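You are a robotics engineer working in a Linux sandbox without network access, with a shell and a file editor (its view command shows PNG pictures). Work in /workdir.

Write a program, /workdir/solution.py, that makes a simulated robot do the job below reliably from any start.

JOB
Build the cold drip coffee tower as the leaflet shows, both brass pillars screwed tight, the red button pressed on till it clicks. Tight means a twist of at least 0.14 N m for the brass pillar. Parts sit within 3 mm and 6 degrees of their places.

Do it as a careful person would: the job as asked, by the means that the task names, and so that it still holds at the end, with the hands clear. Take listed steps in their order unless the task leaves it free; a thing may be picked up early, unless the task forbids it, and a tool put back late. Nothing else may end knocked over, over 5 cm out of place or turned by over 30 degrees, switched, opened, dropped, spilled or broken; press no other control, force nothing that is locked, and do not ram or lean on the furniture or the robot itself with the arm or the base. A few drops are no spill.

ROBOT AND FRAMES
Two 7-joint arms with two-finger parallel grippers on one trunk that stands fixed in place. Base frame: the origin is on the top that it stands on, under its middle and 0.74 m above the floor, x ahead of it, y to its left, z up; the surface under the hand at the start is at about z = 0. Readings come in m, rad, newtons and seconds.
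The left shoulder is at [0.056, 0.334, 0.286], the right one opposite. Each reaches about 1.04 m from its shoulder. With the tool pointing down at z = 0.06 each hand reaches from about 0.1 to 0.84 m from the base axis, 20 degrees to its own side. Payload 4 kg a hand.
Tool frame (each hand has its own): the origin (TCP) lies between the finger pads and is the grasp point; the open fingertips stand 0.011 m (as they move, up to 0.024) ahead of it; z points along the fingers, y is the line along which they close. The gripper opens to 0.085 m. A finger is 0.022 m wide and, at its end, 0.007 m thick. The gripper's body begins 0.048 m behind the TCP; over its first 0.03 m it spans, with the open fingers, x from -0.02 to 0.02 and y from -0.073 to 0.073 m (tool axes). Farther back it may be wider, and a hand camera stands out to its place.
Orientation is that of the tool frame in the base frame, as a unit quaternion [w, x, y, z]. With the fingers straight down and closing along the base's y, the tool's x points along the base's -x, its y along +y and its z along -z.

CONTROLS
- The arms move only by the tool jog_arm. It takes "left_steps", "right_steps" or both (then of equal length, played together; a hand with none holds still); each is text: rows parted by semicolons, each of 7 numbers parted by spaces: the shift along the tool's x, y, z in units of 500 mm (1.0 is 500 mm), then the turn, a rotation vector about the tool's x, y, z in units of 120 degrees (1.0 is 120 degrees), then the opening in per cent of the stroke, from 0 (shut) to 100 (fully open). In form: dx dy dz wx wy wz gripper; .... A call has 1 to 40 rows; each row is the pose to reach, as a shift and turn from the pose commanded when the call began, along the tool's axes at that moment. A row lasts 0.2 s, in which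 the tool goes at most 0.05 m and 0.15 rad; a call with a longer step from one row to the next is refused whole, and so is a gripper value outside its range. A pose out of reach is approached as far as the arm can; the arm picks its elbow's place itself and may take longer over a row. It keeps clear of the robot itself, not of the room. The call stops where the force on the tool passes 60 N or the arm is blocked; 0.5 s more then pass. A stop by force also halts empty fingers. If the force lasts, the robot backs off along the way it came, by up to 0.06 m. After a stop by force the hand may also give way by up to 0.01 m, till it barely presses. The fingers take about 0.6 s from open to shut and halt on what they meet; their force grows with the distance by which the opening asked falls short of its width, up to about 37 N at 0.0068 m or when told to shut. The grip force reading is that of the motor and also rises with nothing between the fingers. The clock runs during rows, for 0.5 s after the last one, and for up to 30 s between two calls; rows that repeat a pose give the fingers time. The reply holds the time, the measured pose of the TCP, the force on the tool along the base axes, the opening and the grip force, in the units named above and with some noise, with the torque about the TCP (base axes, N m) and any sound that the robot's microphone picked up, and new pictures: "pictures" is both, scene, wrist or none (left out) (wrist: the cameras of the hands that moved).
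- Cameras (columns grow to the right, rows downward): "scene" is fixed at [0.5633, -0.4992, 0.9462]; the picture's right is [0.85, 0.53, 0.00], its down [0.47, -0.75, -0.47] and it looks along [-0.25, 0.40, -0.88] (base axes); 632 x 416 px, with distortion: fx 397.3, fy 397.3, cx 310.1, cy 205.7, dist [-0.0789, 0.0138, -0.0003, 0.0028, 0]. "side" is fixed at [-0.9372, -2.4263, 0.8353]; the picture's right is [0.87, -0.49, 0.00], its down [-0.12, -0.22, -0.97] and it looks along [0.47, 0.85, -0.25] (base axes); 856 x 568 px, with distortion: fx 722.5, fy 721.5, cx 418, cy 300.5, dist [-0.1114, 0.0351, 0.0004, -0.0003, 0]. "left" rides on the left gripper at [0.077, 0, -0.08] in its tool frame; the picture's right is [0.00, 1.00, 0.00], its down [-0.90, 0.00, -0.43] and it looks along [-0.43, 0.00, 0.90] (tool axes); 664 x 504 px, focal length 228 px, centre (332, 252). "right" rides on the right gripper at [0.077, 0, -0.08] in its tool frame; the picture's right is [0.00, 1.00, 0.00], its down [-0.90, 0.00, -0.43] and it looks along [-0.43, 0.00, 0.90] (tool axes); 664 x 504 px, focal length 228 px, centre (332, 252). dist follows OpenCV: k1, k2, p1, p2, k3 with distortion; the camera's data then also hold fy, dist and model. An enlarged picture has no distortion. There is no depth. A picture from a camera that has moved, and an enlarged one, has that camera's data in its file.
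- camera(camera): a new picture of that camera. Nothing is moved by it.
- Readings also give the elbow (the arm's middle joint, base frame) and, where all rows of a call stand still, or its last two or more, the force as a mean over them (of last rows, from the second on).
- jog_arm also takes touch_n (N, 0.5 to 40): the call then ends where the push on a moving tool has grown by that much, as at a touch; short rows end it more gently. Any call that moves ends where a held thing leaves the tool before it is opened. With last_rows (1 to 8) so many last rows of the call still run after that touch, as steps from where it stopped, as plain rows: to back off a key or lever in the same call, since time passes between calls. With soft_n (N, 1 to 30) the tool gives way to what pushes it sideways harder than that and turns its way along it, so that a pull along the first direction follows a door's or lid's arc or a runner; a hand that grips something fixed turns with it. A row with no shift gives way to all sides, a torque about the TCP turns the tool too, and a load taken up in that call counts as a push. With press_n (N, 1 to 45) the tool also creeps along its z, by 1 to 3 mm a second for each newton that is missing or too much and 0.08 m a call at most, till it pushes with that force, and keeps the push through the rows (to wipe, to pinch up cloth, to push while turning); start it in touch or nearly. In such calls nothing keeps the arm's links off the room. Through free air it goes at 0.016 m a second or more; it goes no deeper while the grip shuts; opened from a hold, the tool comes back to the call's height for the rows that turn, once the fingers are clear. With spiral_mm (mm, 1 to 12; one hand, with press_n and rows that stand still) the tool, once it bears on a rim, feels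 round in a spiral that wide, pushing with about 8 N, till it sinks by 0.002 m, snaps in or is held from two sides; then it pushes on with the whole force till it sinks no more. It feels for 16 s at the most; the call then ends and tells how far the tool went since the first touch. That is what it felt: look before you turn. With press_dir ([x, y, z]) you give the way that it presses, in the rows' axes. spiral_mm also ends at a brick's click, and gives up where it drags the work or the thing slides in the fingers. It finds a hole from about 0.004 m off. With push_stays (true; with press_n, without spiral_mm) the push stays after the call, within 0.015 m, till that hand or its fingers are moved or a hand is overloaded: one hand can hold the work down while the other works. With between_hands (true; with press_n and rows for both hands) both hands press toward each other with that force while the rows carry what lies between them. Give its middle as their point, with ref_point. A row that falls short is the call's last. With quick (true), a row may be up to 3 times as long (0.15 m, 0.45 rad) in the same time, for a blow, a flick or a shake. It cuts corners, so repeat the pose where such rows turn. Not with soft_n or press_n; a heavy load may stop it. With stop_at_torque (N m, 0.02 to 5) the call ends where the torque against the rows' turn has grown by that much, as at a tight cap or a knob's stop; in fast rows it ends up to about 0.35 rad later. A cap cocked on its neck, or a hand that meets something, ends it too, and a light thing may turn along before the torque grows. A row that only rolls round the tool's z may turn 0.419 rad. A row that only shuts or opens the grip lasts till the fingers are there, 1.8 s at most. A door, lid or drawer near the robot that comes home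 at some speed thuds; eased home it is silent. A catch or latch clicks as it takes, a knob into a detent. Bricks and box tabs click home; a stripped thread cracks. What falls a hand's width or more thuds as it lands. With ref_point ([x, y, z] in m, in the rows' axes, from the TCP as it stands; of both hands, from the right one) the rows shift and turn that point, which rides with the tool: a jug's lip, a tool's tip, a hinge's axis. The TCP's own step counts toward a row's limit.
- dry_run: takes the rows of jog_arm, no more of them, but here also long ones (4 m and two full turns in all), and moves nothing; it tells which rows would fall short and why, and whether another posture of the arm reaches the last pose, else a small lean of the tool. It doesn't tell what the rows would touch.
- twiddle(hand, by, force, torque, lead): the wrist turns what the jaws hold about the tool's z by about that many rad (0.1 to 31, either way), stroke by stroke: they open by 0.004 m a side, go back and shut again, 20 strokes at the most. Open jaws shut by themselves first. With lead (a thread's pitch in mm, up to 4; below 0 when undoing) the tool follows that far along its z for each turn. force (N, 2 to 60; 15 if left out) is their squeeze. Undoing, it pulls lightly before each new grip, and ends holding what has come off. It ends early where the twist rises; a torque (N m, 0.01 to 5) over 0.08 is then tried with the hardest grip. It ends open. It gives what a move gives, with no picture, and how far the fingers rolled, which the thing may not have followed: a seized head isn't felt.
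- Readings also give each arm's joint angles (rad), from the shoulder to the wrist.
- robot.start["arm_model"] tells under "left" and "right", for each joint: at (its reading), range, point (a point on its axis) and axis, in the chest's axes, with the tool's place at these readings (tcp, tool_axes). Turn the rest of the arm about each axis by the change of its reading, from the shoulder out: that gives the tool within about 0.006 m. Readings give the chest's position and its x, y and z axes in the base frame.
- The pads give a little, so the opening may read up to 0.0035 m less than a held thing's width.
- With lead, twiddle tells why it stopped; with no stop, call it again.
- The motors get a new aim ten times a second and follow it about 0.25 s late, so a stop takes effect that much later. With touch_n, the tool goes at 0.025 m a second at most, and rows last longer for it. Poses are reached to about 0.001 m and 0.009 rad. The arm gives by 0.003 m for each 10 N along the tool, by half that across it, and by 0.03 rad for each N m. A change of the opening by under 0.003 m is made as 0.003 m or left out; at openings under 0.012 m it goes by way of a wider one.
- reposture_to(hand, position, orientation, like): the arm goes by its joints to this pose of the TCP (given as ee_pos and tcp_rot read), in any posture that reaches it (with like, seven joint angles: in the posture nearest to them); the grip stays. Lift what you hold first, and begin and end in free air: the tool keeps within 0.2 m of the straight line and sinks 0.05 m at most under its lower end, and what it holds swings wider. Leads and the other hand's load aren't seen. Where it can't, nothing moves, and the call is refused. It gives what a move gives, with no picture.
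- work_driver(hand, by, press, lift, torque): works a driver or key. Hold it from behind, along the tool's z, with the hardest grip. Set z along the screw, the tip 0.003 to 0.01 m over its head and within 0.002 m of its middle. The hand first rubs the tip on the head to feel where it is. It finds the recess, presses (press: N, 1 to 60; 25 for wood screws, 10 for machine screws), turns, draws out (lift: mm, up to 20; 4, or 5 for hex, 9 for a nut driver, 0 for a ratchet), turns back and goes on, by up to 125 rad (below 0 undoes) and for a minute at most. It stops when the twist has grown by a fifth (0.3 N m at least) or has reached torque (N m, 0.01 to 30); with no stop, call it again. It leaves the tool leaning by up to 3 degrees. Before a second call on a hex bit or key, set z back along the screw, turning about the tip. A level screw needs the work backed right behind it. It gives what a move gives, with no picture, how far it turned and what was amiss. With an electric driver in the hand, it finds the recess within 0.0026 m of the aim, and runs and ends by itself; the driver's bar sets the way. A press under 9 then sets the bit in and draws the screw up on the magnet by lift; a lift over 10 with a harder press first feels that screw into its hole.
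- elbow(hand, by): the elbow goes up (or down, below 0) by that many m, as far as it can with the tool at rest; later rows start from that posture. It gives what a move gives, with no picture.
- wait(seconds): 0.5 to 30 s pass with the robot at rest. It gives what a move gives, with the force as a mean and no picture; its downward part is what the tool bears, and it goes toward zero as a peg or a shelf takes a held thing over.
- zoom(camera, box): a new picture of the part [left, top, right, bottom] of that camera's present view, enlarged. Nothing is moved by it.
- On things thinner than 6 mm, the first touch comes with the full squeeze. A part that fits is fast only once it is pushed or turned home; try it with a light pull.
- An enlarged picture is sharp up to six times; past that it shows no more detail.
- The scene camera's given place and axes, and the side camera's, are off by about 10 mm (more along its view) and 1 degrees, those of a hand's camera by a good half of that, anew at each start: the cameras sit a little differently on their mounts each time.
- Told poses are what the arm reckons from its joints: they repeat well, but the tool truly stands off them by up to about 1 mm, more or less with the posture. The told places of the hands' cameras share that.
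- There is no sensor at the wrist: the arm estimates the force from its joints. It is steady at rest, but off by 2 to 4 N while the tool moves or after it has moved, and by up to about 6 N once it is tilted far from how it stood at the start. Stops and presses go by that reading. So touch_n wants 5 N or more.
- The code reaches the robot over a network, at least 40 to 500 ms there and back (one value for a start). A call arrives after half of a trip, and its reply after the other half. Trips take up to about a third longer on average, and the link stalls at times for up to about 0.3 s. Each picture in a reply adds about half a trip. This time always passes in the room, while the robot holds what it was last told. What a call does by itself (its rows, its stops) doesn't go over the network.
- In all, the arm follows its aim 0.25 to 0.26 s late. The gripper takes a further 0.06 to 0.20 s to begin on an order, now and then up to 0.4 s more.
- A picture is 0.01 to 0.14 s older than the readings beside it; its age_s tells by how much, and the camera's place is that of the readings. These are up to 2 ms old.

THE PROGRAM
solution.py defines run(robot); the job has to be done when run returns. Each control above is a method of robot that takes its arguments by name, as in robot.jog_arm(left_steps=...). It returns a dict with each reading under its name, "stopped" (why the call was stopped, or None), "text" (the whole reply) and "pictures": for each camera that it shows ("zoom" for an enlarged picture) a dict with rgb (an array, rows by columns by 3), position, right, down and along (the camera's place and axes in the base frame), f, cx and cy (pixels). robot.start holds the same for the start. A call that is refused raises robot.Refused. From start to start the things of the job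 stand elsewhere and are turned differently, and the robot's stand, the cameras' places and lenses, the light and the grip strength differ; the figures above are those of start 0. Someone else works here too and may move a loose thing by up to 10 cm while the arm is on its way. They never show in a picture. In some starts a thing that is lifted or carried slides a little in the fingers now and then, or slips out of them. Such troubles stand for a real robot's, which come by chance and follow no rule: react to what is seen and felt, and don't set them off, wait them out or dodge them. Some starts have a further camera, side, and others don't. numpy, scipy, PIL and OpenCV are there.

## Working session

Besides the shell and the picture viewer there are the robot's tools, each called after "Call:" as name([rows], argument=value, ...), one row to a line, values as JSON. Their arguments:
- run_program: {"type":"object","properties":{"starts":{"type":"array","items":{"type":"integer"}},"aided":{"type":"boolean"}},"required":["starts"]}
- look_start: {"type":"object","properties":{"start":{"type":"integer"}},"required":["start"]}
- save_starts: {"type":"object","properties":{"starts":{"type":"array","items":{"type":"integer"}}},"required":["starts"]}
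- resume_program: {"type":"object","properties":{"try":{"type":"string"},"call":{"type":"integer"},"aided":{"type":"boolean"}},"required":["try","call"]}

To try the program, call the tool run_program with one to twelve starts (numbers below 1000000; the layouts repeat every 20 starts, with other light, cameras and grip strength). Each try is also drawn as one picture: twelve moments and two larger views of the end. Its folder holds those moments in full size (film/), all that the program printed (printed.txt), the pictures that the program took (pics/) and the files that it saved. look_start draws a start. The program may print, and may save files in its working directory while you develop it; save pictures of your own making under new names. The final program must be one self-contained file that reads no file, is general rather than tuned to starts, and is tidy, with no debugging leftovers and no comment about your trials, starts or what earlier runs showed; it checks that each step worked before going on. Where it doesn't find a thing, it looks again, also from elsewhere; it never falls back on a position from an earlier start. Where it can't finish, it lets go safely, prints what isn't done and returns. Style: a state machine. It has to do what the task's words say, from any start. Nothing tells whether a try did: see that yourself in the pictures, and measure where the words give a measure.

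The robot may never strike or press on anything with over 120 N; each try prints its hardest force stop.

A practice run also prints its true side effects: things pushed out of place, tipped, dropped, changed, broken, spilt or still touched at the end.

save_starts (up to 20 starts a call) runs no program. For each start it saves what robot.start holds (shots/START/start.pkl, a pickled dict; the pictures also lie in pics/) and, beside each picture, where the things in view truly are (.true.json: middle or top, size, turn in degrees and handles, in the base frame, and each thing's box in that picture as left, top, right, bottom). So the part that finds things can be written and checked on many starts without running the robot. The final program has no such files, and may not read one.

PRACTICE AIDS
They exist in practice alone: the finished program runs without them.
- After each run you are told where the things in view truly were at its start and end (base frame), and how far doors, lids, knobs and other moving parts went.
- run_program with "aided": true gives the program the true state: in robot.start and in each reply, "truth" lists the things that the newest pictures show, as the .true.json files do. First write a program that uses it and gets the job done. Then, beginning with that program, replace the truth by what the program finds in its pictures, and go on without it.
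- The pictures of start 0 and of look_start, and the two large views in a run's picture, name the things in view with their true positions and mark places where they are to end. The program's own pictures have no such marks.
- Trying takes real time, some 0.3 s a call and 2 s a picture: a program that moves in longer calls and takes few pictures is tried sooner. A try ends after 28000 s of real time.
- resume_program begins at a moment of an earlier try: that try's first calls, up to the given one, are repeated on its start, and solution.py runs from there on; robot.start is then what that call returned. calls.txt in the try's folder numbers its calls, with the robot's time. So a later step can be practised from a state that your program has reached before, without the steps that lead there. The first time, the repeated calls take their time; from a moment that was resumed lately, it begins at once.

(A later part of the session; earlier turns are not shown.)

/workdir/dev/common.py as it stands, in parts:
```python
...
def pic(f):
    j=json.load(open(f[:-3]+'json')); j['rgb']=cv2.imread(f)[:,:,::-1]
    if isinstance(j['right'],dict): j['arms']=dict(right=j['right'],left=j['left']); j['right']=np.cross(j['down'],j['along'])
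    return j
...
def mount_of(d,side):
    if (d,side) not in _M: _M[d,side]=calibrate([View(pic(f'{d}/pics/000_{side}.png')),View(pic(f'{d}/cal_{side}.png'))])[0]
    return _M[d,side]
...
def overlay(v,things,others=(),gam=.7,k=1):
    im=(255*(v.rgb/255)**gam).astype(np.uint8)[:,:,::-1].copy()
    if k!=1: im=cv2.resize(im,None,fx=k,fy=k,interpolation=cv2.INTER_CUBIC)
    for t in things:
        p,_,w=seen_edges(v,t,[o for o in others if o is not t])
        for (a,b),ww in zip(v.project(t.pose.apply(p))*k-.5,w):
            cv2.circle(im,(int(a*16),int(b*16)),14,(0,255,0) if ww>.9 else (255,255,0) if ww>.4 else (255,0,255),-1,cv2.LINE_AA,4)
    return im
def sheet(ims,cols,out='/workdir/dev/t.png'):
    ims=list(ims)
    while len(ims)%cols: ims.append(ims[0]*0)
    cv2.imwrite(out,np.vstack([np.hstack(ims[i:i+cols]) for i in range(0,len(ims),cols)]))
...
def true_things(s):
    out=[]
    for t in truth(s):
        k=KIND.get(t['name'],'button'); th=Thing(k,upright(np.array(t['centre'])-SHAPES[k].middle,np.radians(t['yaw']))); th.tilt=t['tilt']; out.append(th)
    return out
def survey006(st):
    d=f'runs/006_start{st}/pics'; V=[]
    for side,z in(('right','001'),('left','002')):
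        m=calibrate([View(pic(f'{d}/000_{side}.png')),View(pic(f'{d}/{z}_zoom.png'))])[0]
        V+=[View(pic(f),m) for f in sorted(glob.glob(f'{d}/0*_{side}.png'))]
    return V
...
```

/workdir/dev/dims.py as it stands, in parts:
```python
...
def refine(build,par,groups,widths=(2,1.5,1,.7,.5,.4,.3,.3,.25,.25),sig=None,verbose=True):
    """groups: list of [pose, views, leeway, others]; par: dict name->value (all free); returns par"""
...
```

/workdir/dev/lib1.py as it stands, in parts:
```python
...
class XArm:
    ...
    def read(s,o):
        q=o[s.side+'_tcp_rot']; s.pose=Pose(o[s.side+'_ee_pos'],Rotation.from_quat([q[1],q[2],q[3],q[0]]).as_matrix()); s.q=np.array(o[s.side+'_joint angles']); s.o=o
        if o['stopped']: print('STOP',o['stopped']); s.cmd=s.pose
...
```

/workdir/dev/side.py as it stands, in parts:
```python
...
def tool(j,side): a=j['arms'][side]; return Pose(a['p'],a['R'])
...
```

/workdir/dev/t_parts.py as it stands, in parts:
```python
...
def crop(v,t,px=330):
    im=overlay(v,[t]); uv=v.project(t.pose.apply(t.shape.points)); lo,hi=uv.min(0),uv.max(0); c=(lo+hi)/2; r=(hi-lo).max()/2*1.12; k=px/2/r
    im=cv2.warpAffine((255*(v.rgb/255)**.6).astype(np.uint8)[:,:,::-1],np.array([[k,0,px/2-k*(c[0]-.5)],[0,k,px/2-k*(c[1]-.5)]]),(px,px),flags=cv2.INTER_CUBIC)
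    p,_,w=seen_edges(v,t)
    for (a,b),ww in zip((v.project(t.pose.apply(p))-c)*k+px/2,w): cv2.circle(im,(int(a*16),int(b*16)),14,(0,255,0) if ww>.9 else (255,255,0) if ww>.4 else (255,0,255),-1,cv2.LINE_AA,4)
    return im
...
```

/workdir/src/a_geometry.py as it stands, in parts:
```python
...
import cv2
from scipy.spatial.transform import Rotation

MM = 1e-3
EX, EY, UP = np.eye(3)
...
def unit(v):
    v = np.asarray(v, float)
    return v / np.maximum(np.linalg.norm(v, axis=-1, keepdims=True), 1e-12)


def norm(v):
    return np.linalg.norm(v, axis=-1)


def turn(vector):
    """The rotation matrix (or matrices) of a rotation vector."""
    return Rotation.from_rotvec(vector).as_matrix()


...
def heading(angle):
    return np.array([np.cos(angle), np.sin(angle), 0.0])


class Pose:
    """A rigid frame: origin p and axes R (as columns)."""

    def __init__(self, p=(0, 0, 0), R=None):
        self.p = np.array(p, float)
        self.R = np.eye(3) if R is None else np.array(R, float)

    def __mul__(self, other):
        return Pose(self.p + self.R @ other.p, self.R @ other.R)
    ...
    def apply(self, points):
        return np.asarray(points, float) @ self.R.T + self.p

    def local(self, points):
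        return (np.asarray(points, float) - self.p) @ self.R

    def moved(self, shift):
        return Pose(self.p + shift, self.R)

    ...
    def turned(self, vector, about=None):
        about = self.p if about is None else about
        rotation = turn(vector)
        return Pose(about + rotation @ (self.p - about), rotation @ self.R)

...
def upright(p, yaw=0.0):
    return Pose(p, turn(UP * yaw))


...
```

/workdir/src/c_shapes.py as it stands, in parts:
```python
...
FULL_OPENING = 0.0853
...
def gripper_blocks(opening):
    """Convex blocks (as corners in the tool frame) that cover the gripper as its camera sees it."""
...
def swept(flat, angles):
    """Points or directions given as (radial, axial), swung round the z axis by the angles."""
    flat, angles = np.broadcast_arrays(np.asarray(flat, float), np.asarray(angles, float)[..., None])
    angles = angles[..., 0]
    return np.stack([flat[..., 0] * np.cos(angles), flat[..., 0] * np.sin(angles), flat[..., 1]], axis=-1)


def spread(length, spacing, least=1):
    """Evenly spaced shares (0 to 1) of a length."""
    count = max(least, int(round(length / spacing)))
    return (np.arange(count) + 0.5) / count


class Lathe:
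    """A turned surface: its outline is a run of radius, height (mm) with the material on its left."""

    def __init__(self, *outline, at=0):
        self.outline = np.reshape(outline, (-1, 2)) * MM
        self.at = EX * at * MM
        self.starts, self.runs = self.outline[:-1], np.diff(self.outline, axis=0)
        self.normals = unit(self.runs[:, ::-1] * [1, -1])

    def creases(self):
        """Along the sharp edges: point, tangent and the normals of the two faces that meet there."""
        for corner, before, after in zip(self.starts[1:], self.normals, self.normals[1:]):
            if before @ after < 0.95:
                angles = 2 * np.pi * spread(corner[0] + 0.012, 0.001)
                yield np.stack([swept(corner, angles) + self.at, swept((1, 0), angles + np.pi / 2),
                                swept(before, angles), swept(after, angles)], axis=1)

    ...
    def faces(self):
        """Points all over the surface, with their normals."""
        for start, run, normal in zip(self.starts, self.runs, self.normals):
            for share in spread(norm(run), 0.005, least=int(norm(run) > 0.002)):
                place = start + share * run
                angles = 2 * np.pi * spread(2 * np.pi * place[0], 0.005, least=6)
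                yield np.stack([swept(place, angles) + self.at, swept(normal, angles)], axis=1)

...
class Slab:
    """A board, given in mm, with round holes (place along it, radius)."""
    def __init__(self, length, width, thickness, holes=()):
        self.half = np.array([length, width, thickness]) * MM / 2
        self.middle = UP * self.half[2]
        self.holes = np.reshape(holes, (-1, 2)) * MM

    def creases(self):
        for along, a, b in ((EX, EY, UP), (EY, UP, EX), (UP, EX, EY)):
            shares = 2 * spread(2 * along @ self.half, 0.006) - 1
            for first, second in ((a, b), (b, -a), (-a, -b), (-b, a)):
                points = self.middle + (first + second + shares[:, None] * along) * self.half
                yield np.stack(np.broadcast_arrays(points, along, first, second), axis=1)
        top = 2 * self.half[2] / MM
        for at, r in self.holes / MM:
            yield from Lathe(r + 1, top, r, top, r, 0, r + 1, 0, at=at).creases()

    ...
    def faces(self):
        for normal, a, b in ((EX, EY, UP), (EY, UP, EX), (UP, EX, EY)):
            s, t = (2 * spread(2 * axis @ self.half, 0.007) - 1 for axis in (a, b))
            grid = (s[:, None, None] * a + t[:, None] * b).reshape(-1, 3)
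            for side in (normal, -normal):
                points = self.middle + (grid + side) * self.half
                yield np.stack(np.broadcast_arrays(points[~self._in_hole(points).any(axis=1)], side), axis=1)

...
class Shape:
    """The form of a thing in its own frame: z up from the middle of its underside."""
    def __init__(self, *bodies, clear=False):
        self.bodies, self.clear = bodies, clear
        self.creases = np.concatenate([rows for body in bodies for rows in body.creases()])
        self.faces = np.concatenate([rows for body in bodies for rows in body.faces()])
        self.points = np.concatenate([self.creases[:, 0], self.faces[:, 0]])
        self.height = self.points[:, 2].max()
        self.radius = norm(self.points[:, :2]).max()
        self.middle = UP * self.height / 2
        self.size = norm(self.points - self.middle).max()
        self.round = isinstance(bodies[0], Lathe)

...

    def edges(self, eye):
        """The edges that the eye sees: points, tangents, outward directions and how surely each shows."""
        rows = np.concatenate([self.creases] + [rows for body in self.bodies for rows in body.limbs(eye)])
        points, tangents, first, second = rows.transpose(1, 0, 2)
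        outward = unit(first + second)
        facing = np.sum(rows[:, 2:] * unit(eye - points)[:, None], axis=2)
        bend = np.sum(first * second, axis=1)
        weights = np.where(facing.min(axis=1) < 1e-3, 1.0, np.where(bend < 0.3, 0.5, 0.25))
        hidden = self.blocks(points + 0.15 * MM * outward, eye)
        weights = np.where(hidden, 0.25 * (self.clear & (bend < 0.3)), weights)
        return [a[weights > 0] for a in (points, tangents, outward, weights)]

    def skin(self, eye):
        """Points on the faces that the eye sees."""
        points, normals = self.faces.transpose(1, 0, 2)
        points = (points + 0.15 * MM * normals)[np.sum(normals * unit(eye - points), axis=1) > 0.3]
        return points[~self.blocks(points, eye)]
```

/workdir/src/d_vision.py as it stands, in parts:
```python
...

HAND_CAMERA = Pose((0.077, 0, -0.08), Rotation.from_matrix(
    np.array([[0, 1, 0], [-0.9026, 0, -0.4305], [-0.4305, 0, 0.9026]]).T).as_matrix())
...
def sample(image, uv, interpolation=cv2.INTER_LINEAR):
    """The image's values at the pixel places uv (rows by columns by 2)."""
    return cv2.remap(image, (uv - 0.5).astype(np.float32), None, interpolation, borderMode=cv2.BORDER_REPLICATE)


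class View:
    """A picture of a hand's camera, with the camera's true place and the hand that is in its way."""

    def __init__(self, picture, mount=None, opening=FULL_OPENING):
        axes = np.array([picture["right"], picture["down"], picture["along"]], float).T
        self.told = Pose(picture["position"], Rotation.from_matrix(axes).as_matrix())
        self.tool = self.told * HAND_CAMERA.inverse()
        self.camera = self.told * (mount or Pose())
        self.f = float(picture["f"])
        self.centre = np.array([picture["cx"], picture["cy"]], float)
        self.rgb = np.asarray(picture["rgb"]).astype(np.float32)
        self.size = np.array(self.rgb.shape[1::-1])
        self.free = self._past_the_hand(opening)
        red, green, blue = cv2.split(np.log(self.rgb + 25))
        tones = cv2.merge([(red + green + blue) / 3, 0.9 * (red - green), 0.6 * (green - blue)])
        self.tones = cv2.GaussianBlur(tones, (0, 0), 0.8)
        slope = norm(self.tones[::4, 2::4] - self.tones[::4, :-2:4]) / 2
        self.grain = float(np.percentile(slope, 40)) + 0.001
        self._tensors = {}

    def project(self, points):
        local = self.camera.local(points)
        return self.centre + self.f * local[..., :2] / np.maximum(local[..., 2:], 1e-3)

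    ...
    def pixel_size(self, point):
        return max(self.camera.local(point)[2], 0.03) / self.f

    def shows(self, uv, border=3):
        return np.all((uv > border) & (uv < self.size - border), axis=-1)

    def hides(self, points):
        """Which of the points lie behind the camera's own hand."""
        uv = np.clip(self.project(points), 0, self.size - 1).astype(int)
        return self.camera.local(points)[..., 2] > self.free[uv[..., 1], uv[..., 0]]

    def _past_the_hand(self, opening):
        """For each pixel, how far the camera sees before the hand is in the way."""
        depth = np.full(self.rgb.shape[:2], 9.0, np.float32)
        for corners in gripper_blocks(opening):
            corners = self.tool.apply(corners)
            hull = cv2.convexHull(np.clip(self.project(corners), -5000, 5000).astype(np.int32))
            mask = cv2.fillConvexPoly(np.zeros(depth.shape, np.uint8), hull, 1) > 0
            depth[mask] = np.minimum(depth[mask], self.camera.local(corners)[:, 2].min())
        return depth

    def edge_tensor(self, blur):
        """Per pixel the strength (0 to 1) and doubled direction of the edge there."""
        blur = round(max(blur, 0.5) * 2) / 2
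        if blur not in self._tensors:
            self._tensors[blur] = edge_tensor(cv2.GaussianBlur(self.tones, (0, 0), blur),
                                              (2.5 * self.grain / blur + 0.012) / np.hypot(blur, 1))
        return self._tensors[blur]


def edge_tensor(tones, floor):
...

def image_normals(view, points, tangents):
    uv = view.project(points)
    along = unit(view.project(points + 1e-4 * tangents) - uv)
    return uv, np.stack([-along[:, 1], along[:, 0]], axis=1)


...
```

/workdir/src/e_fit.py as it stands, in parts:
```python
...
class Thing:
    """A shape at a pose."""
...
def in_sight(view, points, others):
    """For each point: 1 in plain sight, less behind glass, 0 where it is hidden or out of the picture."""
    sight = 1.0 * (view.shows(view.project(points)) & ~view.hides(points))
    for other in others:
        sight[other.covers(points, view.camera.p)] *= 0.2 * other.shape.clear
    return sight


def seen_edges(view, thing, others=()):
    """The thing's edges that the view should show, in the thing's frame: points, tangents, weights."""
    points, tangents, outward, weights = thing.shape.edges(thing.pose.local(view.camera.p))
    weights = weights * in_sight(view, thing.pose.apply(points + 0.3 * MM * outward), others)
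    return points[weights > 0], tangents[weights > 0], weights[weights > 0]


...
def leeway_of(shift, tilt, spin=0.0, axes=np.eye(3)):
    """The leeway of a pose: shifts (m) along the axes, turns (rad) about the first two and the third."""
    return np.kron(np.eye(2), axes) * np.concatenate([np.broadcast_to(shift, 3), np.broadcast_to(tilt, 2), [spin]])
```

View /workdir/dev/t.png

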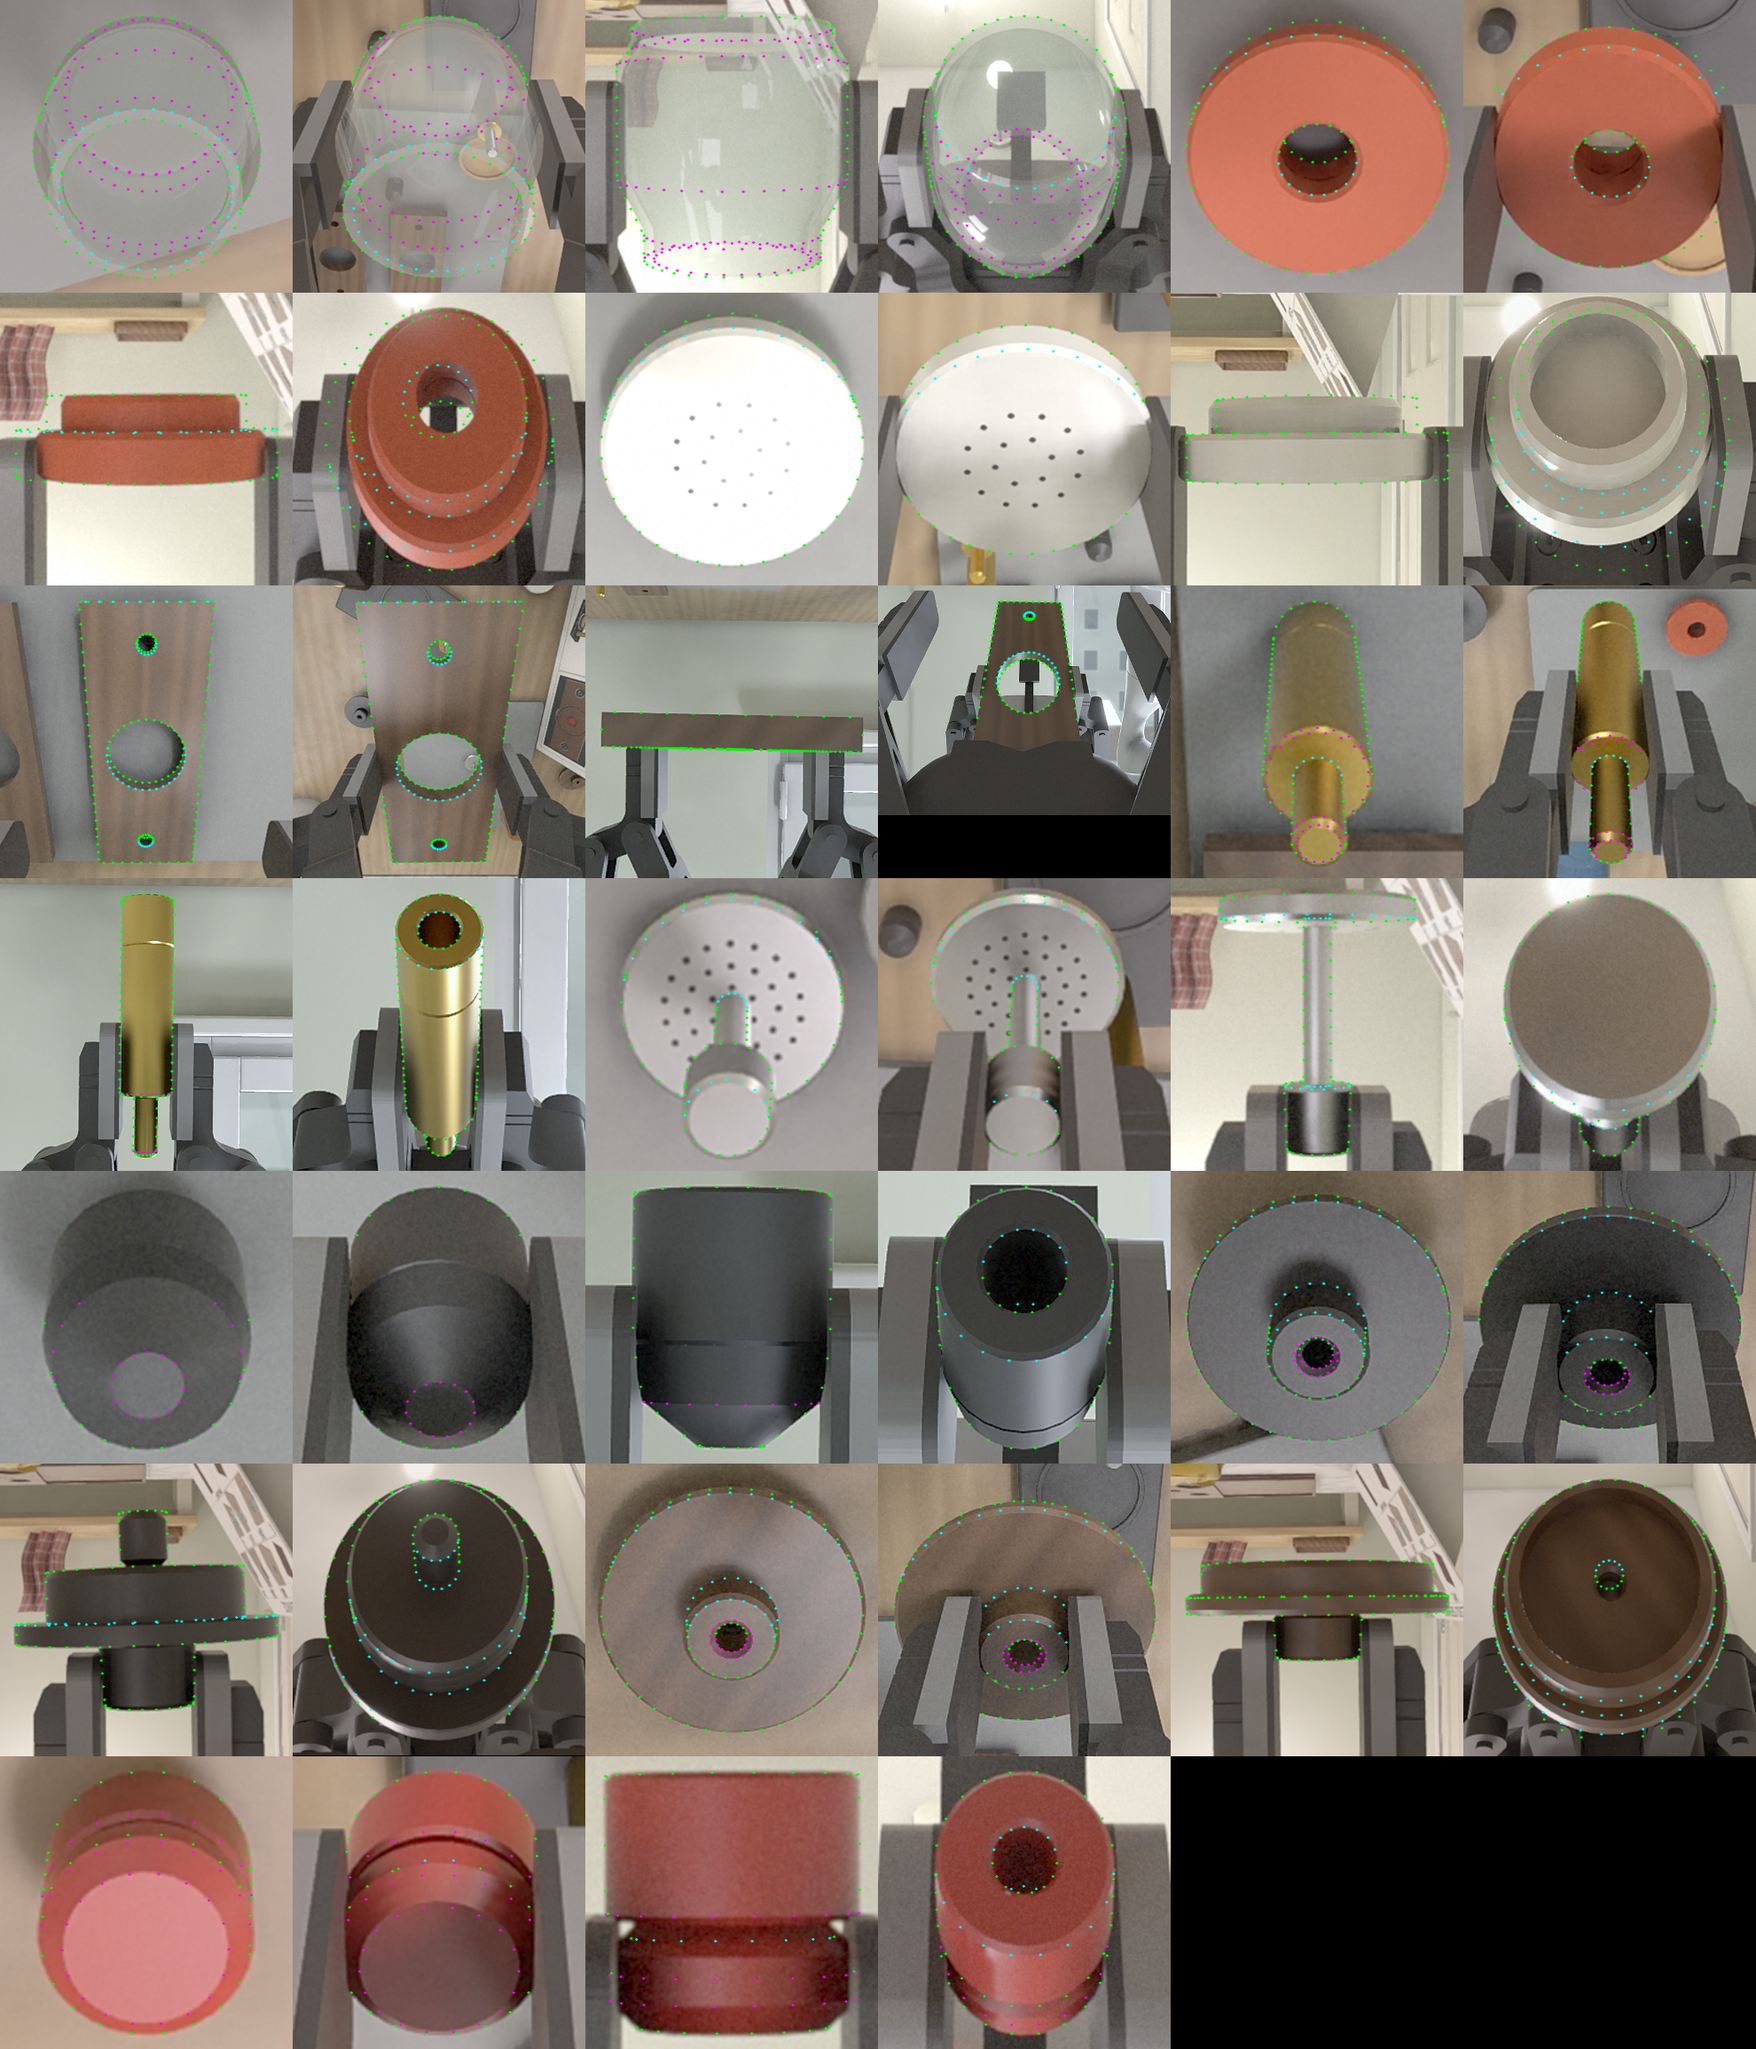

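```bash
cd /workdir; cat > dev/t_hold.py <<'EOF'
exec(open('dev/t_parts.py').read().split("if __name__")[0])
d='runs/008_start0'; m=mount_of(d,'right'); V=[View(j,m,j['arms']['right']['w']) for j in map(pic,(d+'/rod_look.png',d+'/filter_look.png'))]+survey006(0)[:5]
ims=[]
for c,b,p in(([.415,-.337,.008],lambda r,h,ri:Shape(Lathe(0,0,r,0,r,h,ri,h,ri,1,0,1)),dict(r=10.1,h=20.1,ri=3.1)),([.385,-.273,.008],lambda r,h,ri:Shape(Lathe(0,0,r,0,r,h,ri,h,ri,1,0,1)),dict(r=15.1,h=11.1,ri=5.6))):
    G=[[upright(c),V,leeway_of([.002,.002,.0003],0)]]; refine(b,p,G,widths=(3,3,2,2,1,1,.7,.5),sig=dict(r=2,h=5,ri=1)); print(G[0][0].p); ims+=[crop(v,Thing('_',G[0][0]),250) for v in V[:6]]
sheet(ims,6)
EOF
python3 dev/t_hold.py
```

```text
r=11.54(0.05)  h=23.90(0.29)  ri=2.85(0.09)
[ 0.414 -0.338  0.008]
r=14.19(0.04)  h=11.61(0.21)  ri=5.17(0.05)
[ 0.386 -0.273  0.008]
```

View /workdir/dev/t.png

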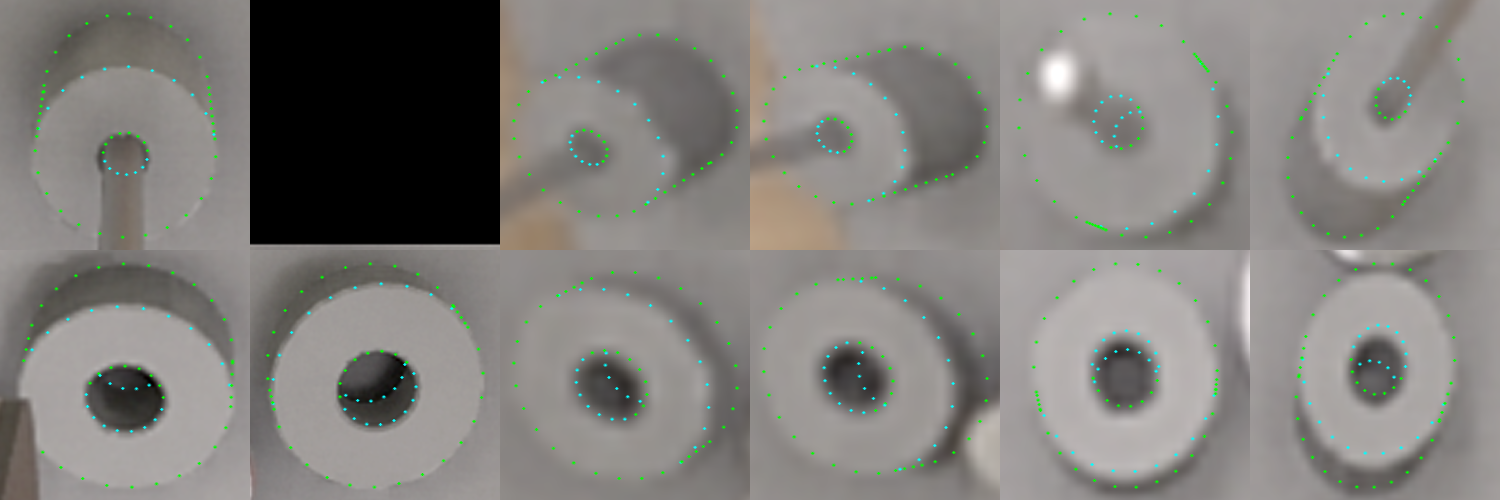

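```bash
cd /workdir; cat > src/c_sparts.py <<'EOF'


SPAN = 58
SHAPES = {
    "leaflet": Shape(Slab(297, 420, 1)),
    "mat": Shape(Slab(230, 290, 8)),
    "socket": Shape(Lathe(0, 0, 11.5, 0, 11.5, 24, 3, 24, 3, 1, 0, 1)),
    "ring": Shape(Lathe(0, 0, 14.1, 0, 14.1, 12, 5.4, 12, 5.4, 1, 0, 1)),
    "base": Shape(Slab(156.8, 88, 18), Lathe(35, 18, 34, 18, 34, 20.3, 30.4, 20.3, 30.4, 18, 29, 18),
                  *[Lathe(10, 18, 8.9, 18, 8.9, 99.5, 8.3, 100, 4, 100, 4, 119.2, 3, 121, 0, 121, at=x)
                    for x in (-SPAN, SPAN)]),
    "coaster": Shape(Lathe(0, 0, 28, 0, 29, 1, 29, 9, 25.5, 9, 25.5, 6.2, 0, 6.2)),
    "carafe": Shape(Lathe(0, 0, 24.5, 0, 24.5, 5, 28, 8.7, 28, 36.8, 21.5, 50, 21.5, 56, 18.8, 56, 18.8, 50,
                          25.5, 37, 25.5, 9, 22.7, 4, 0, 4), clear=True),
    "collar": Shape(Lathe(12, 0, 17.8, 0, 17.8, 6, 23, 6, 23, 14, 6.9, 14, 6.9, 0, 12, 0)),
    "deck": Shape(Slab(152, 60, 8, [(0, 21.2), (-SPAN, 4.5), (SPAN, 4.5)])),
    "pillar": Shape(Lathe(0, 18, 4.35, 18, 4.35, 0, 9, 0, 9, 66.2, 8.4, 66.8, 4, 66.8, 4, 86, 3.1, 87, 0, 87)),
    "chamber": Shape(Lathe(0, 0, 18.6, 0, 20.5, 2, 20.5, 14, 26, 14, 26, 18, 21, 18, 21, 52, 18.5, 52, 18.5, 4,
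                           0, 4), clear=True),
    "filter": Shape(Lathe(0, 0, 17, 0, 17, 3.2, 2.4, 3.2, 2.4, 32.5, 6, 32.5, 5.5, 44, 0, 44)),
    "spreader": Shape(Lathe(0, 5, 13.5, 5, 13.5, 0, 17.8, 0, 17.8, 6, 23, 6, 23, 14, 0, 14)),
    "finial": Shape(Lathe(0, 14, 4.35, 14, 4.35, 0, 9, 0, 9, 13.6, 8, 19, 3, 23, 0, 23)),
    "seat": Shape(Lathe(0, 0, 5, 0, 5, 12, 20.6, 12, 20.6, 22.2, 27, 22.2, 27, 26.2, 10, 26.2, 9.3, 40, 4.2, 40,
                        3.2, 38.5, 3.2, 20, 0, 20)),
    "rod": Shape(Lathe(0, 0, 2.6, 0, 2.6, 85, 0, 85)),
    "tank": Shape(Lathe(20, 0, 27, 0, 29, 2, 29, 46, 26.8, 46, 26.8, 4, 10.8, 4, 10.8, 0, 20, 0), clear=True),
    "lid": Shape(Lathe(12, 6.5, 23, 6.5, 23, 0, 25.9, 0, 25.9, 7, 29, 7, 29, 10.5, 10, 10.5, 9.2, 20.5, 4.4, 20.5,
                       3.4, 19.5, 3.4, 6.5, 12, 6.5)),
    "button": Shape(Lathe(0, 10, 2.8, 10, 2.8, 0, 8, 0, 8, 8.7, 6.6, 10.3, 7.8, 12, 7.8, 14.2, 6.1, 16, 0, 16)),
}

# Each kind's colour (lightness, red against green, green against blue) and how far each may stray.
GREY, BLACK, WALNUT = (0.065, 0.02), (4.3, 0.065, 0.018), (4.62, 0.225, 0.11)
WOOD = (4.86, 0.215, 0.157), (0.4, 0.04, 0.035)
COLOURS = {
    "leaflet": ((5.4, 0.08, 0.04), (0.25, 0.04, 0.04)),
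    "mat": ((5.0, *GREY), (0.3, 0.04, 0.03)),
    "socket": ((4.85, *GREY), (0.35, 0.04, 0.03)),
    "ring": ((4.95, *GREY), (0.35, 0.04, 0.03)),
    "base": ((4.5, *GREY), (0.28, 0.04, 0.035)),
    "coaster": ((5.04, 0.27, 0.217), (0.35, 0.04, 0.03)),
    "carafe": ((4.97, 0.07, 0.06), (0.35, 0.07, 0.05)),
    "collar": ((4.82, 0.68, 0.175), (0.4, 0.14, 0.07)),
    "deck": (WALNUT, (0.35, 0.06, 0.03)),
    "pillar": ((4.6, 0.23, 0.37), (0.55, 0.08, 0.11)),
    "chamber": ((4.58, 0.37, 0.25), (0.35, 0.1, 0.08)),
    "filter": ((5.15, *GREY), (0.5, 0.05, 0.04)),
    "spreader": ((5.52, 0.078, 0.035), (0.22, 0.05, 0.04)),
    "finial": (BLACK, (0.3, 0.05, 0.04)),
    "seat": (BLACK, (0.35, 0.05, 0.04)),
    "rod": ((4.75, 0.075, 0.035), (0.5, 0.06, 0.05)),
    "tank": ((4.65, -0.1, -0.045), (0.4, 0.1, 0.06)),
    "lid": (WALNUT, (0.4, 0.07, 0.035)),
    "button": ((4.55, 0.64, 0.04), (0.45, 0.2, 0.07)),
}
EOF
python3 - <<'EOF'
s=open('/workdir/src/c_shapes.py').read()
s=s.replace('''        self.points = np.concatenate([self.creases[:, 0], self.faces[:, 0]])
''','''        self.clouds = [np.concatenate([rows[:, 0] for rows in (*body.creases(), *body.faces())]) for body in bodies]
        self.points = np.concatenate(self.clouds)
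''')
s=s.replace('''            shares = 2 * spread(2 * along @ self.half, 0.006) - 1''','''            shares = 2 * spread(2 * along @ self.half, self.spacing) - 1''')
s=s.replace('''spread(2 * axis @ self.half, 0.007)''','''spread(2 * axis @ self.half, 1.2 * self.spacing)''')
s=s.replace('''        self.holes = np.reshape(holes, (-1, 2)) * MM
''','''        self.holes = np.reshape(holes, (-1, 2)) * MM
        self.spacing = self.half.max() / 13
''')
s=s.replace('''    def skin(self, eye):
        """Points on the faces that the eye sees."""
        points, normals = self.faces.transpose(1, 0, 2)
        points = (points + 0.15 * MM * normals)[np.sum(normals * unit(eye - points), axis=1) > 0.3]
        return points[~self.blocks(points, eye)]
''','''    def skin(self, eye):
        """Points on the faces that the eye sees."""
        points, normals = self.faces.transpose(1, 0, 2)
        points = some((points + 0.15 * MM * normals)[np.sum(normals * unit(eye - points), axis=1) > 0.3], 60)
        return points[~self.blocks(points, eye)]

    def fallen_tilts(self):
        """The tilts from upright in which the shape can lie on a flat top."""
        if not self.round:
            return []
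        outline = self.bodies[0].outline
        corners = np.vstack([outline, outline * [-1, 1]]) - [0, self.faces[:, 0, 2].mean()]
        corners = corners[ConvexHull(corners).vertices]
        tilts = []
        for a, b in zip(corners, np.roll(corners, -1, axis=0)):
            along = unit(b - a)
            if along[1] > -1e-6 and along[0] < 0.999 and norm(b - a) > 0.007 and a @ along < 0.002 > -b @ along:
                tilts.append(abs(np.arctan2(along[1], along[0])))
        return tilts
''')
s=s.replace('''class Lathe:''','''def some(rows, count):
    """At most so many of the rows, taken evenly."""
    return rows[np.linspace(0, len(rows) - 1, min(count, len(rows))).astype(int)]


class Lathe:''')
open('/workdir/src/c_shapes.py','w').write(s)
s=open('/workdir/src/a_geometry.py').read()
s=s.replace('from scipy.spatial.transform','from scipy.spatial import ConvexHull\nfrom scipy.spatial.transform')
open('/workdir/src/a_geometry.py','w').write(s)
s=open('/workdir/src/d_vision.py').read()
s=s.replace('''def __init__(self, picture, mount=None, opening=FULL_OPENING):''','''def __init__(self, picture, mount=None, opening=FULL_OPENING, gain=1.0, robot_blocks=()):''')
s=s.replace('''.astype(np.float32)
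        self.size''','''.astype(np.float32) * np.float32(gain)
        self.size''')
s=s.replace('''        self.free = self._past_the_hand(opening)
''','''        self.free = self.depth_before([*map(self.tool.apply, gripper_blocks(opening)), *robot_blocks])
''')
a=s.index('    def _past_the_hand'); b=s.index('    def edge_tensor(self')
s=s[:a]+'''    def depth_before(self, blocks):
        """For each pixel, how far the camera sees before one of the convex blocks is in the way."""
        depth = np.full(self.rgb.shape[:2], FAR, np.float32)
        nearest = [float(self.camera.local(corners)[:, 2].min()) for corners in blocks]
        for i in np.argsort(nearest)[::-1]:
            corners = blocks[i][self.camera.local(blocks[i])[:, 2] > 0.01]
            if len(corners) > 2:
                hull = cv2.convexHull(np.clip(self.project(corners), -20000, 20000).astype(np.int32))
                cv2.fillConvexPoly(depth, hull, nearest[i])
        return depth

'''+s[b:]
s=s.replace('''HAND_CAMERA = ''','''FAR = 9.0
HAND_CAMERA = ''',1)
s=s.replace('''lie behind the camera's own hand."""''','''lie behind the robot."""''')
s=s.replace('''def image_normals(''','''def likeness(tones, colour):
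    """How near (0 to 1) the tones come to a colour."""
    tone, stray = np.float32(colour)
    return np.exp(-0.5 * np.sum(((tones - tone) / stray) ** 2, axis=-1))


def edge_response(tensor, uv, normals):
    """How plainly (-1 to 1) edges with these normals show at the places uv."""
    x, y = normals.T
    return np.sum(sample(tensor, uv) * np.stack([x * x - y * y, 2 * x * y], axis=1), axis=-1)


def image_normals(''')
s+='''

def white_balance(view):
    """The gains of red, green and blue that give the table's wood its known colour."""
    table = ground_grid((0.05, -0.5), (0.62, 0.5), 0.01).reshape(-1, 3)
    table = table[view.shows(view.project(table)) & ~view.hides(table)]
    rgb = sample(view.rgb, view.project(table)[None])[0] + 1
    warmth = np.log(rgb[:, 0] / rgb[:, 2])
    return np.array([140, 105, 75]) / np.median(rgb[warmth > np.mean(np.percentile(warmth, [15, 90]))], axis=0)
'''
open('/workdir/src/d_vision.py','w').write(s)
s=open('/workdir/src/a_geometry.py').read()
s=s.replace('''class Pose:''','''def ground_grid(low, high, step):
    """Points at z = 0 between two corners, as rows by columns by 3."""
    x, y = (np.arange(a, b + step / 2, step) for a, b in zip(low, high))
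    return np.stack(np.meshgrid(x, y, [0.0], indexing="ij"), axis=-1)[:, :, 0]


class Pose:''')
open('/workdir/src/a_geometry.py','w').write(s)
EOF
cat > src/f_search.py <<'EOF'


# ------------------------------------------------------------ finding things

def nearest_views(views, thing, count):
    """The views that show the thing largest."""
    views = [view for view in views if view.camera.local(thing.middle)[2] > 0.03 and view.shows(
        view.project(thing.middle), -thing.shape.size / view.pixel_size(thing.middle))]
    return sorted(views, key=lambda view: norm(view.camera.p - thing.middle) / view.f
                  * (1 + view.hides(thing.middle) + ~view.shows(view.project(thing.middle))))[:count]


def merit(edges, colour, seen):
    return edges * np.sqrt(np.clip(colour / 0.6, 0, 1) * np.minimum(seen / 0.7, 1))


def evidence(thing, views, others=()):
    """How surely (0 to 1) the views show the thing where it is thought to be, by its edges and colour."""
    edges, colours, seen = 0.0, [], 1e-6
    for view in views:
        eye = thing.pose.local(view.camera.p)
        whole = thing.shape.edges(eye)[3].sum()
        points, tangents, weights = seen_edges(view, thing, others)
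        if len(points) > 3:
            uv, normals = image_normals(view, thing.pose.apply(points), tangents @ thing.pose.R.T)
            tensor = view.edge_tensor(max(1, 0.3 * MM / view.pixel_size(thing.middle)))
            edges += edge_response(tensor, uv[None], normals)[0] @ weights / whole
            seen += weights.sum() / whole
        skin = thing.pose.apply(thing.shape.skin(eye))
        skin = skin[in_sight(view, skin, others) > 0.5]
        if len(skin):
            colours.extend(likeness(sample(view.tones, view.project(skin)[None])[0], COLOURS[thing.kind]))
    return merit(edges / seen, np.mean(colours or [0.3]), seen)


class Search:
    """Looks in some views for a thing of one kind, among the things that are known already."""

    def __init__(self, kind, views, others):
        self.kind, self.shape, self.views, self.others = kind, SHAPES[kind], views, others
        self.step = float(np.clip(0.1 * self.shape.radius + 0.0015, 0.002, 0.012))
        blocks = [other.pose.apply(cloud) for other in others if other.kind not in SUPPORTS
                  for cloud in other.shape.clouds]
        self.maps = {}
        for view in views:
            unexplained = np.float32((view.free == FAR) & (view.depth_before(blocks) == FAR))
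            unexplained[[0, -1]], unexplained[:, [0, -1]] = 0, 0
            self.maps[view] = cv2.merge([unexplained, unexplained * likeness(view.tones, COLOURS[kind])])

    def best(self, low, high, fallen=False):
        """The likeliest thing between two corners of the table, and its evidence."""
        found = [self._settled(guess, fallen) for guess in self._guesses(low, high, fallen)]
        return max((each for each in found if not self._clashes(each[0])), key=lambda each: each[1], default=(None, 0))

    def _attitudes(self, fallen, tilted):
        """The ways in which the thing may be turned."""
        if not self.shape.round:
            spins = np.radians([-3, 0, 3] if self.kind in ("leaflet", "mat") else np.arange(0, 180, 7.5))
            return [turn(UP * spin) @ turn(-EY * np.pi / 3 * (self.kind == "leaflet")) for spin in spins]
        tilts = [(0.0, 1)] + [(np.radians(16), 8)] * (tilted and self.shape.radius > 0.02)
        if fallen:
            tilts += [(tilt, 1 + int(np.sin(tilt) * 450 * self.shape.size + 8 * (tilt < 3)))
                      for tilt in self.shape.fallen_tilts()]
        return [turn(heading(angle) * tilt) for tilt, count in tilts for angle in 2 * np.pi * np.arange(count) / count]

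    def _guesses(self, low, high, fallen):
        """The few places where a coarse scan makes the thing likeliest."""
        grid = ground_grid(low, high, self.step)
        colour = np.zeros(grid.shape[:2] + (2,), np.float32)
        for view in self.views:
            for height in (0.2, 0.6):
                colour += sample(self.maps[view], view.project(grid + UP * (0.006 + height * self.shape.height)))
        colour = cv2.blur(colour[:, :, 1] / (colour[:, :, 0] + 0.5), (3, 3))
        likely = cv2.dilate(np.uint8(colour > 0.15), np.ones((7, 7))) > 0
        scored = []
        for i, j in np.ndindex(*-(-np.array(likely.shape) // 16)):
            tile = np.s_[16 * i:16 * i + 16, 16 * j:16 * j + 16]
            if likely[tile].any():
                scored += [self._scan(axes, grid[tile][likely[tile]], self.step, 3)
                           for axes in self._attitudes(fallen, False)]
        guesses = []
        for thing, _ in sorted(scored, key=lambda each: -each[1]):
            if len(guesses) < 4 and all(norm(thing.middle - other.middle) > 4 * self.step for other in guesses):
                guesses.append(thing)
        return guesses

    def _settled(self, guess, fallen):
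        """The guess after a finer scan and a fit, and its evidence."""
        near = ground_grid((-3 * self.step,) * 2, (3 * self.step,) * 2, self.step / 2).reshape(-1, 3)
        attitudes = self._attitudes(fallen, True) if self.shape.round else [
            turn(UP * spin) @ guess.pose.R for spin in np.radians([-4, -2, 0, 2, 4])]
        scored = [self._scan(axes, near + guess.middle * [1, 1, 0], self.step / 2, 4) for axes in attitudes]
        found = []
        for thing, score in sorted(scored, key=lambda each: -each[1] - 0.05 * (each[0].pose.tilt < 0.01))[:2]:
            views, plain = nearest_views(self.views, thing, 4), thing.pose.tilt < 0.01 or not self.shape.round
            leeway = leeway_of([0.003, 0.003, 0.001 if plain else 0.004], 0.0 if plain else 0.1, 0.03)
            thing = thing.at(fit(thing, views, leeway, self.others, self.step))
            found.append((thing, evidence(thing, views, self.others) - 0.03 * (not plain)))
        return max(found, key=lambda each: each[1])

    def _scan(self, axes, places, step, view_count):
        """The best of the places (of its middle, seen from above) for the thing turned that way, and its merit."""
        thing = Thing(self.kind, Pose(-axes @ self.shape.middle, axes))
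        shifts = places + UP * (support_height(self.others, places, self.kind)[:, None]
                                - thing.pose.apply(self.shape.points)[:, 2].min())
        centre = shifts.mean(axis=0)
        edges, seen, colour = 0.0, np.full(len(shifts), 1e-6), np.zeros((len(shifts), 2))
        for view in nearest_views(self.views, thing.at(thing.pose.moved(centre)), view_count):
            eye = thing.pose.local(view.camera.p - centre)
            points, tangents, _, weights = (some(rows, 90) for rows in self.shape.edges(eye))
            points, skin = thing.pose.apply(points), thing.pose.apply(some(self.shape.skin(eye), 20))
            normals = image_normals(view, points + centre, tangents @ axes.T)[1]
            uv = view.project(np.concatenate([points, skin]) + shifts[:, None])
            shown = sample(self.maps[view], uv)
            weights = shown[:, :len(points), 0] * weights / weights.sum()
            tensor = view.edge_tensor(max(1, 0.5 * step / view.pixel_size(centre)))
            edges += np.sum(edge_response(tensor, uv[:, :len(points)], normals) * weights, axis=1)
            seen += weights.sum(axis=1)
            colour += shown[:, len(points):].sum(axis=1)
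        merits = merit(edges / seen, colour[:, 1] / (colour[:, 0] + 1), seen)
        return thing.at(thing.pose.moved(shifts[np.argmax(merits)])), merits.max()

    def _clashes(self, thing):
        """Whether the thing would stand where another one is."""
        return any(other.shape.holds(other.pose.local(thing.middle)) or thing.shape.holds(thing.pose.local(other.middle))
                   for other in self.others if other.kind not in SUPPORTS or other.kind == thing.kind)


SUPPORTS = ("mat", "socket", "ring")


def support_height(things, places, kind):
    """The height at which a thing of that kind rests at each of the places."""
    height = np.zeros(len(places))
    for mat in things:
        if mat.kind == "mat" != kind:
            on_it = np.all(np.abs(mat.pose.local(places))[:, :2] < mat.shape.bodies[0].half[:2], axis=1)
            height[on_it] = mat.shape.height + 0.008 * (kind in ("coaster", "deck"))
    return height


def table_bounds(views):
    """The corners of the wooden top."""
    grid = ground_grid((-0.06, -0.8), (0.9, 0.9), 0.01)
    wooden, seen = np.zeros((2,) + grid.shape[:2])
    for view in views:
        uv = view.project(grid)
        shown = view.shows(uv) & ~view.hides(grid)
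        wooden, seen = wooden + shown * likeness(sample(view.tones, uv), WOOD), seen + shown
    wooden = cv2.morphologyEx(np.uint8(wooden > 0.35 * seen + 0.01), cv2.MORPH_OPEN, np.ones((3, 3))) > 0
    x, y = grid[wooden.sum(axis=1) > 10, 0, 0], grid[0, wooden.sum(axis=0) > 10, 1]
    return np.array([x.min(), y.min()]), np.array([x.max(), y.max()])
EOF
python3 - <<'EOF'
s=open('/workdir/src/c_shapes.py').read()
s=s.replace('''    def edges(self, eye):''','''    def holds(self, point):
        """Whether the point lies within the shape's rough bounds."""
        beside = norm(point[:2]) > self.radius if self.round else np.any(np.abs(point[:2]) > self.bodies[0].half[:2])
        return not beside and -0.01 < point[2] < self.height + 0.01

    def edges(self, eye):''')
open('/workdir/src/c_shapes.py','w').write(s)
s=open('/workdir/dev/common.py').read()
s=s.replace("V+=[View(pic(f),m) for f in sorted(glob.glob(f'{d}/0*_{side}.png'))]","g=white_balance(View(pic(f'{d}/000_{side}.png'),m)); V+=[View(pic(f),m,gain=g,robot_blocks=COLS) for f in sorted(glob.glob(f'{d}/0*_{side}.png'))]")
s+='''
COLS=[np.concatenate([swept((r,z),np.arange(12)*np.pi/6) for z in (z0,z0+.05)])+[x,y,0] for x,y,r,h in((.056,.334,.05,.35),(.056,-.334,.05,.35),(0,0,.06,.1)) for z0 in np.arange(0,h,.05)]
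'''
open('/workdir/dev/common.py','w').write(s)
EOF
cat > dev/t_det.py <<'EOF'
exec(open('dev/common.py').read())
ORDER='leaflet mat mat base deck deck coaster tank collar chamber spreader lid seat pillar pillar socket ring filter rod carafe finial finial button'.split()
def detect(V,s,show=True):
    lo,hi=table_bounds(V); print('table',lo,hi); T=[]; TT=true_things(s); out=[]
    for k in ORDER:
        t0=time.time(); S=Search(k,V,T); t,e=S.best(lo,hi); dt=time.time()-t0
        if t is None: out.append(f'{k}:NONE'); continue
        T.append(t); c=[(norm(t.middle-o.middle),o.tilt) for o in TT if o.kind==k]; err=min(c) if c else (0,0)
        last=ORDER.count(k)==sum(o.kind==k for o in T); e2=Search(k,V,T).best(lo,hi)[1] if last and show else 0
        out.append(f'{k} {e:.2f}/{e2:.2f} {err[0]*1000:.0f}mm'+(f' t{np.degrees(t.pose.tilt):.0f}/{err[1]}' if k!='leaflet' and (err[1] or t.pose.tilt>.01) else '')+f' {dt:.1f}s')
    print(s,' | '.join(out)); return T
if __name__=='__main__':
    for k,sh in SHAPES.items(): print(k,np.degrees(sh.fallen_tilts()).round(),end='; ')
    for s in map(int,sys.argv[1:]):
        V=survey006(s); T=detect(V,s)
    sheet([overlay(v,T,T) for v in V[:6]],3)
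EOF
python3 dev/t_det.py 0 1
```

```text
leaflet []; mat []; socket [ 90. 180.]; ring [ 90. 180.]; base []; coaster [ 90. 180.]; carafe [180.  90.]; collar [ 90. 180.]; deck []; pillar [90.]; chamber [180.  65.  98.]; filter [106. 180.]; spreader [ 90. 180.]; finial [90.]; seat [ 38. 142. 180.]; rod [90.]; tank [ 90. 180.]; lid [180.]; button [ 90. 180.]; table [-0.06 -0.54] [0.72 0.64]Traceback (most recent call last):
  File "/workdir/dev/t_det.py", line 15, in <module>
    V=survey006(s); T=detect(V,s)
                      ~~~~~~^^^^^
  File "/workdir/dev/t_det.py", line 6, in detect
    t0=time.time(); S=Search(k,V,T); t,e=S.best(lo,hi); dt=time.time()-t0
                                         ~~~~~~^^^^^^^
  File "/workdir/src/f_search.py", line 52, in best
    found = [self._settled(guess, fallen) for guess in self._guesses(low, high, fallen)]
             ~~~~~~~~~~~~~^^^^^^^^^^^^^^^
  File "/workdir/src/f_search.py", line 90, in _settled
    attitudes = self._attitudes(fallen, True) if self.shape.round else [
                ~~~~~~~~~~~~~~~^^^^^^^^^^^^^^
  File "/workdir/src/f_search.py", line 60, in _attitudes
    tilts = [(0.0, 1)] + [(np.radians(16), 8)] * (tilted and self.shape.radius > 0.02)
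                         ~~~~~~~~~~~~~~~~~~~~~~^~~~~~~~~~~~~~~~~~~~~~~~~~~~~~~~~~~~~~~
TypeError: can't multiply sequence by non-int of type 'numpy.bool'
```

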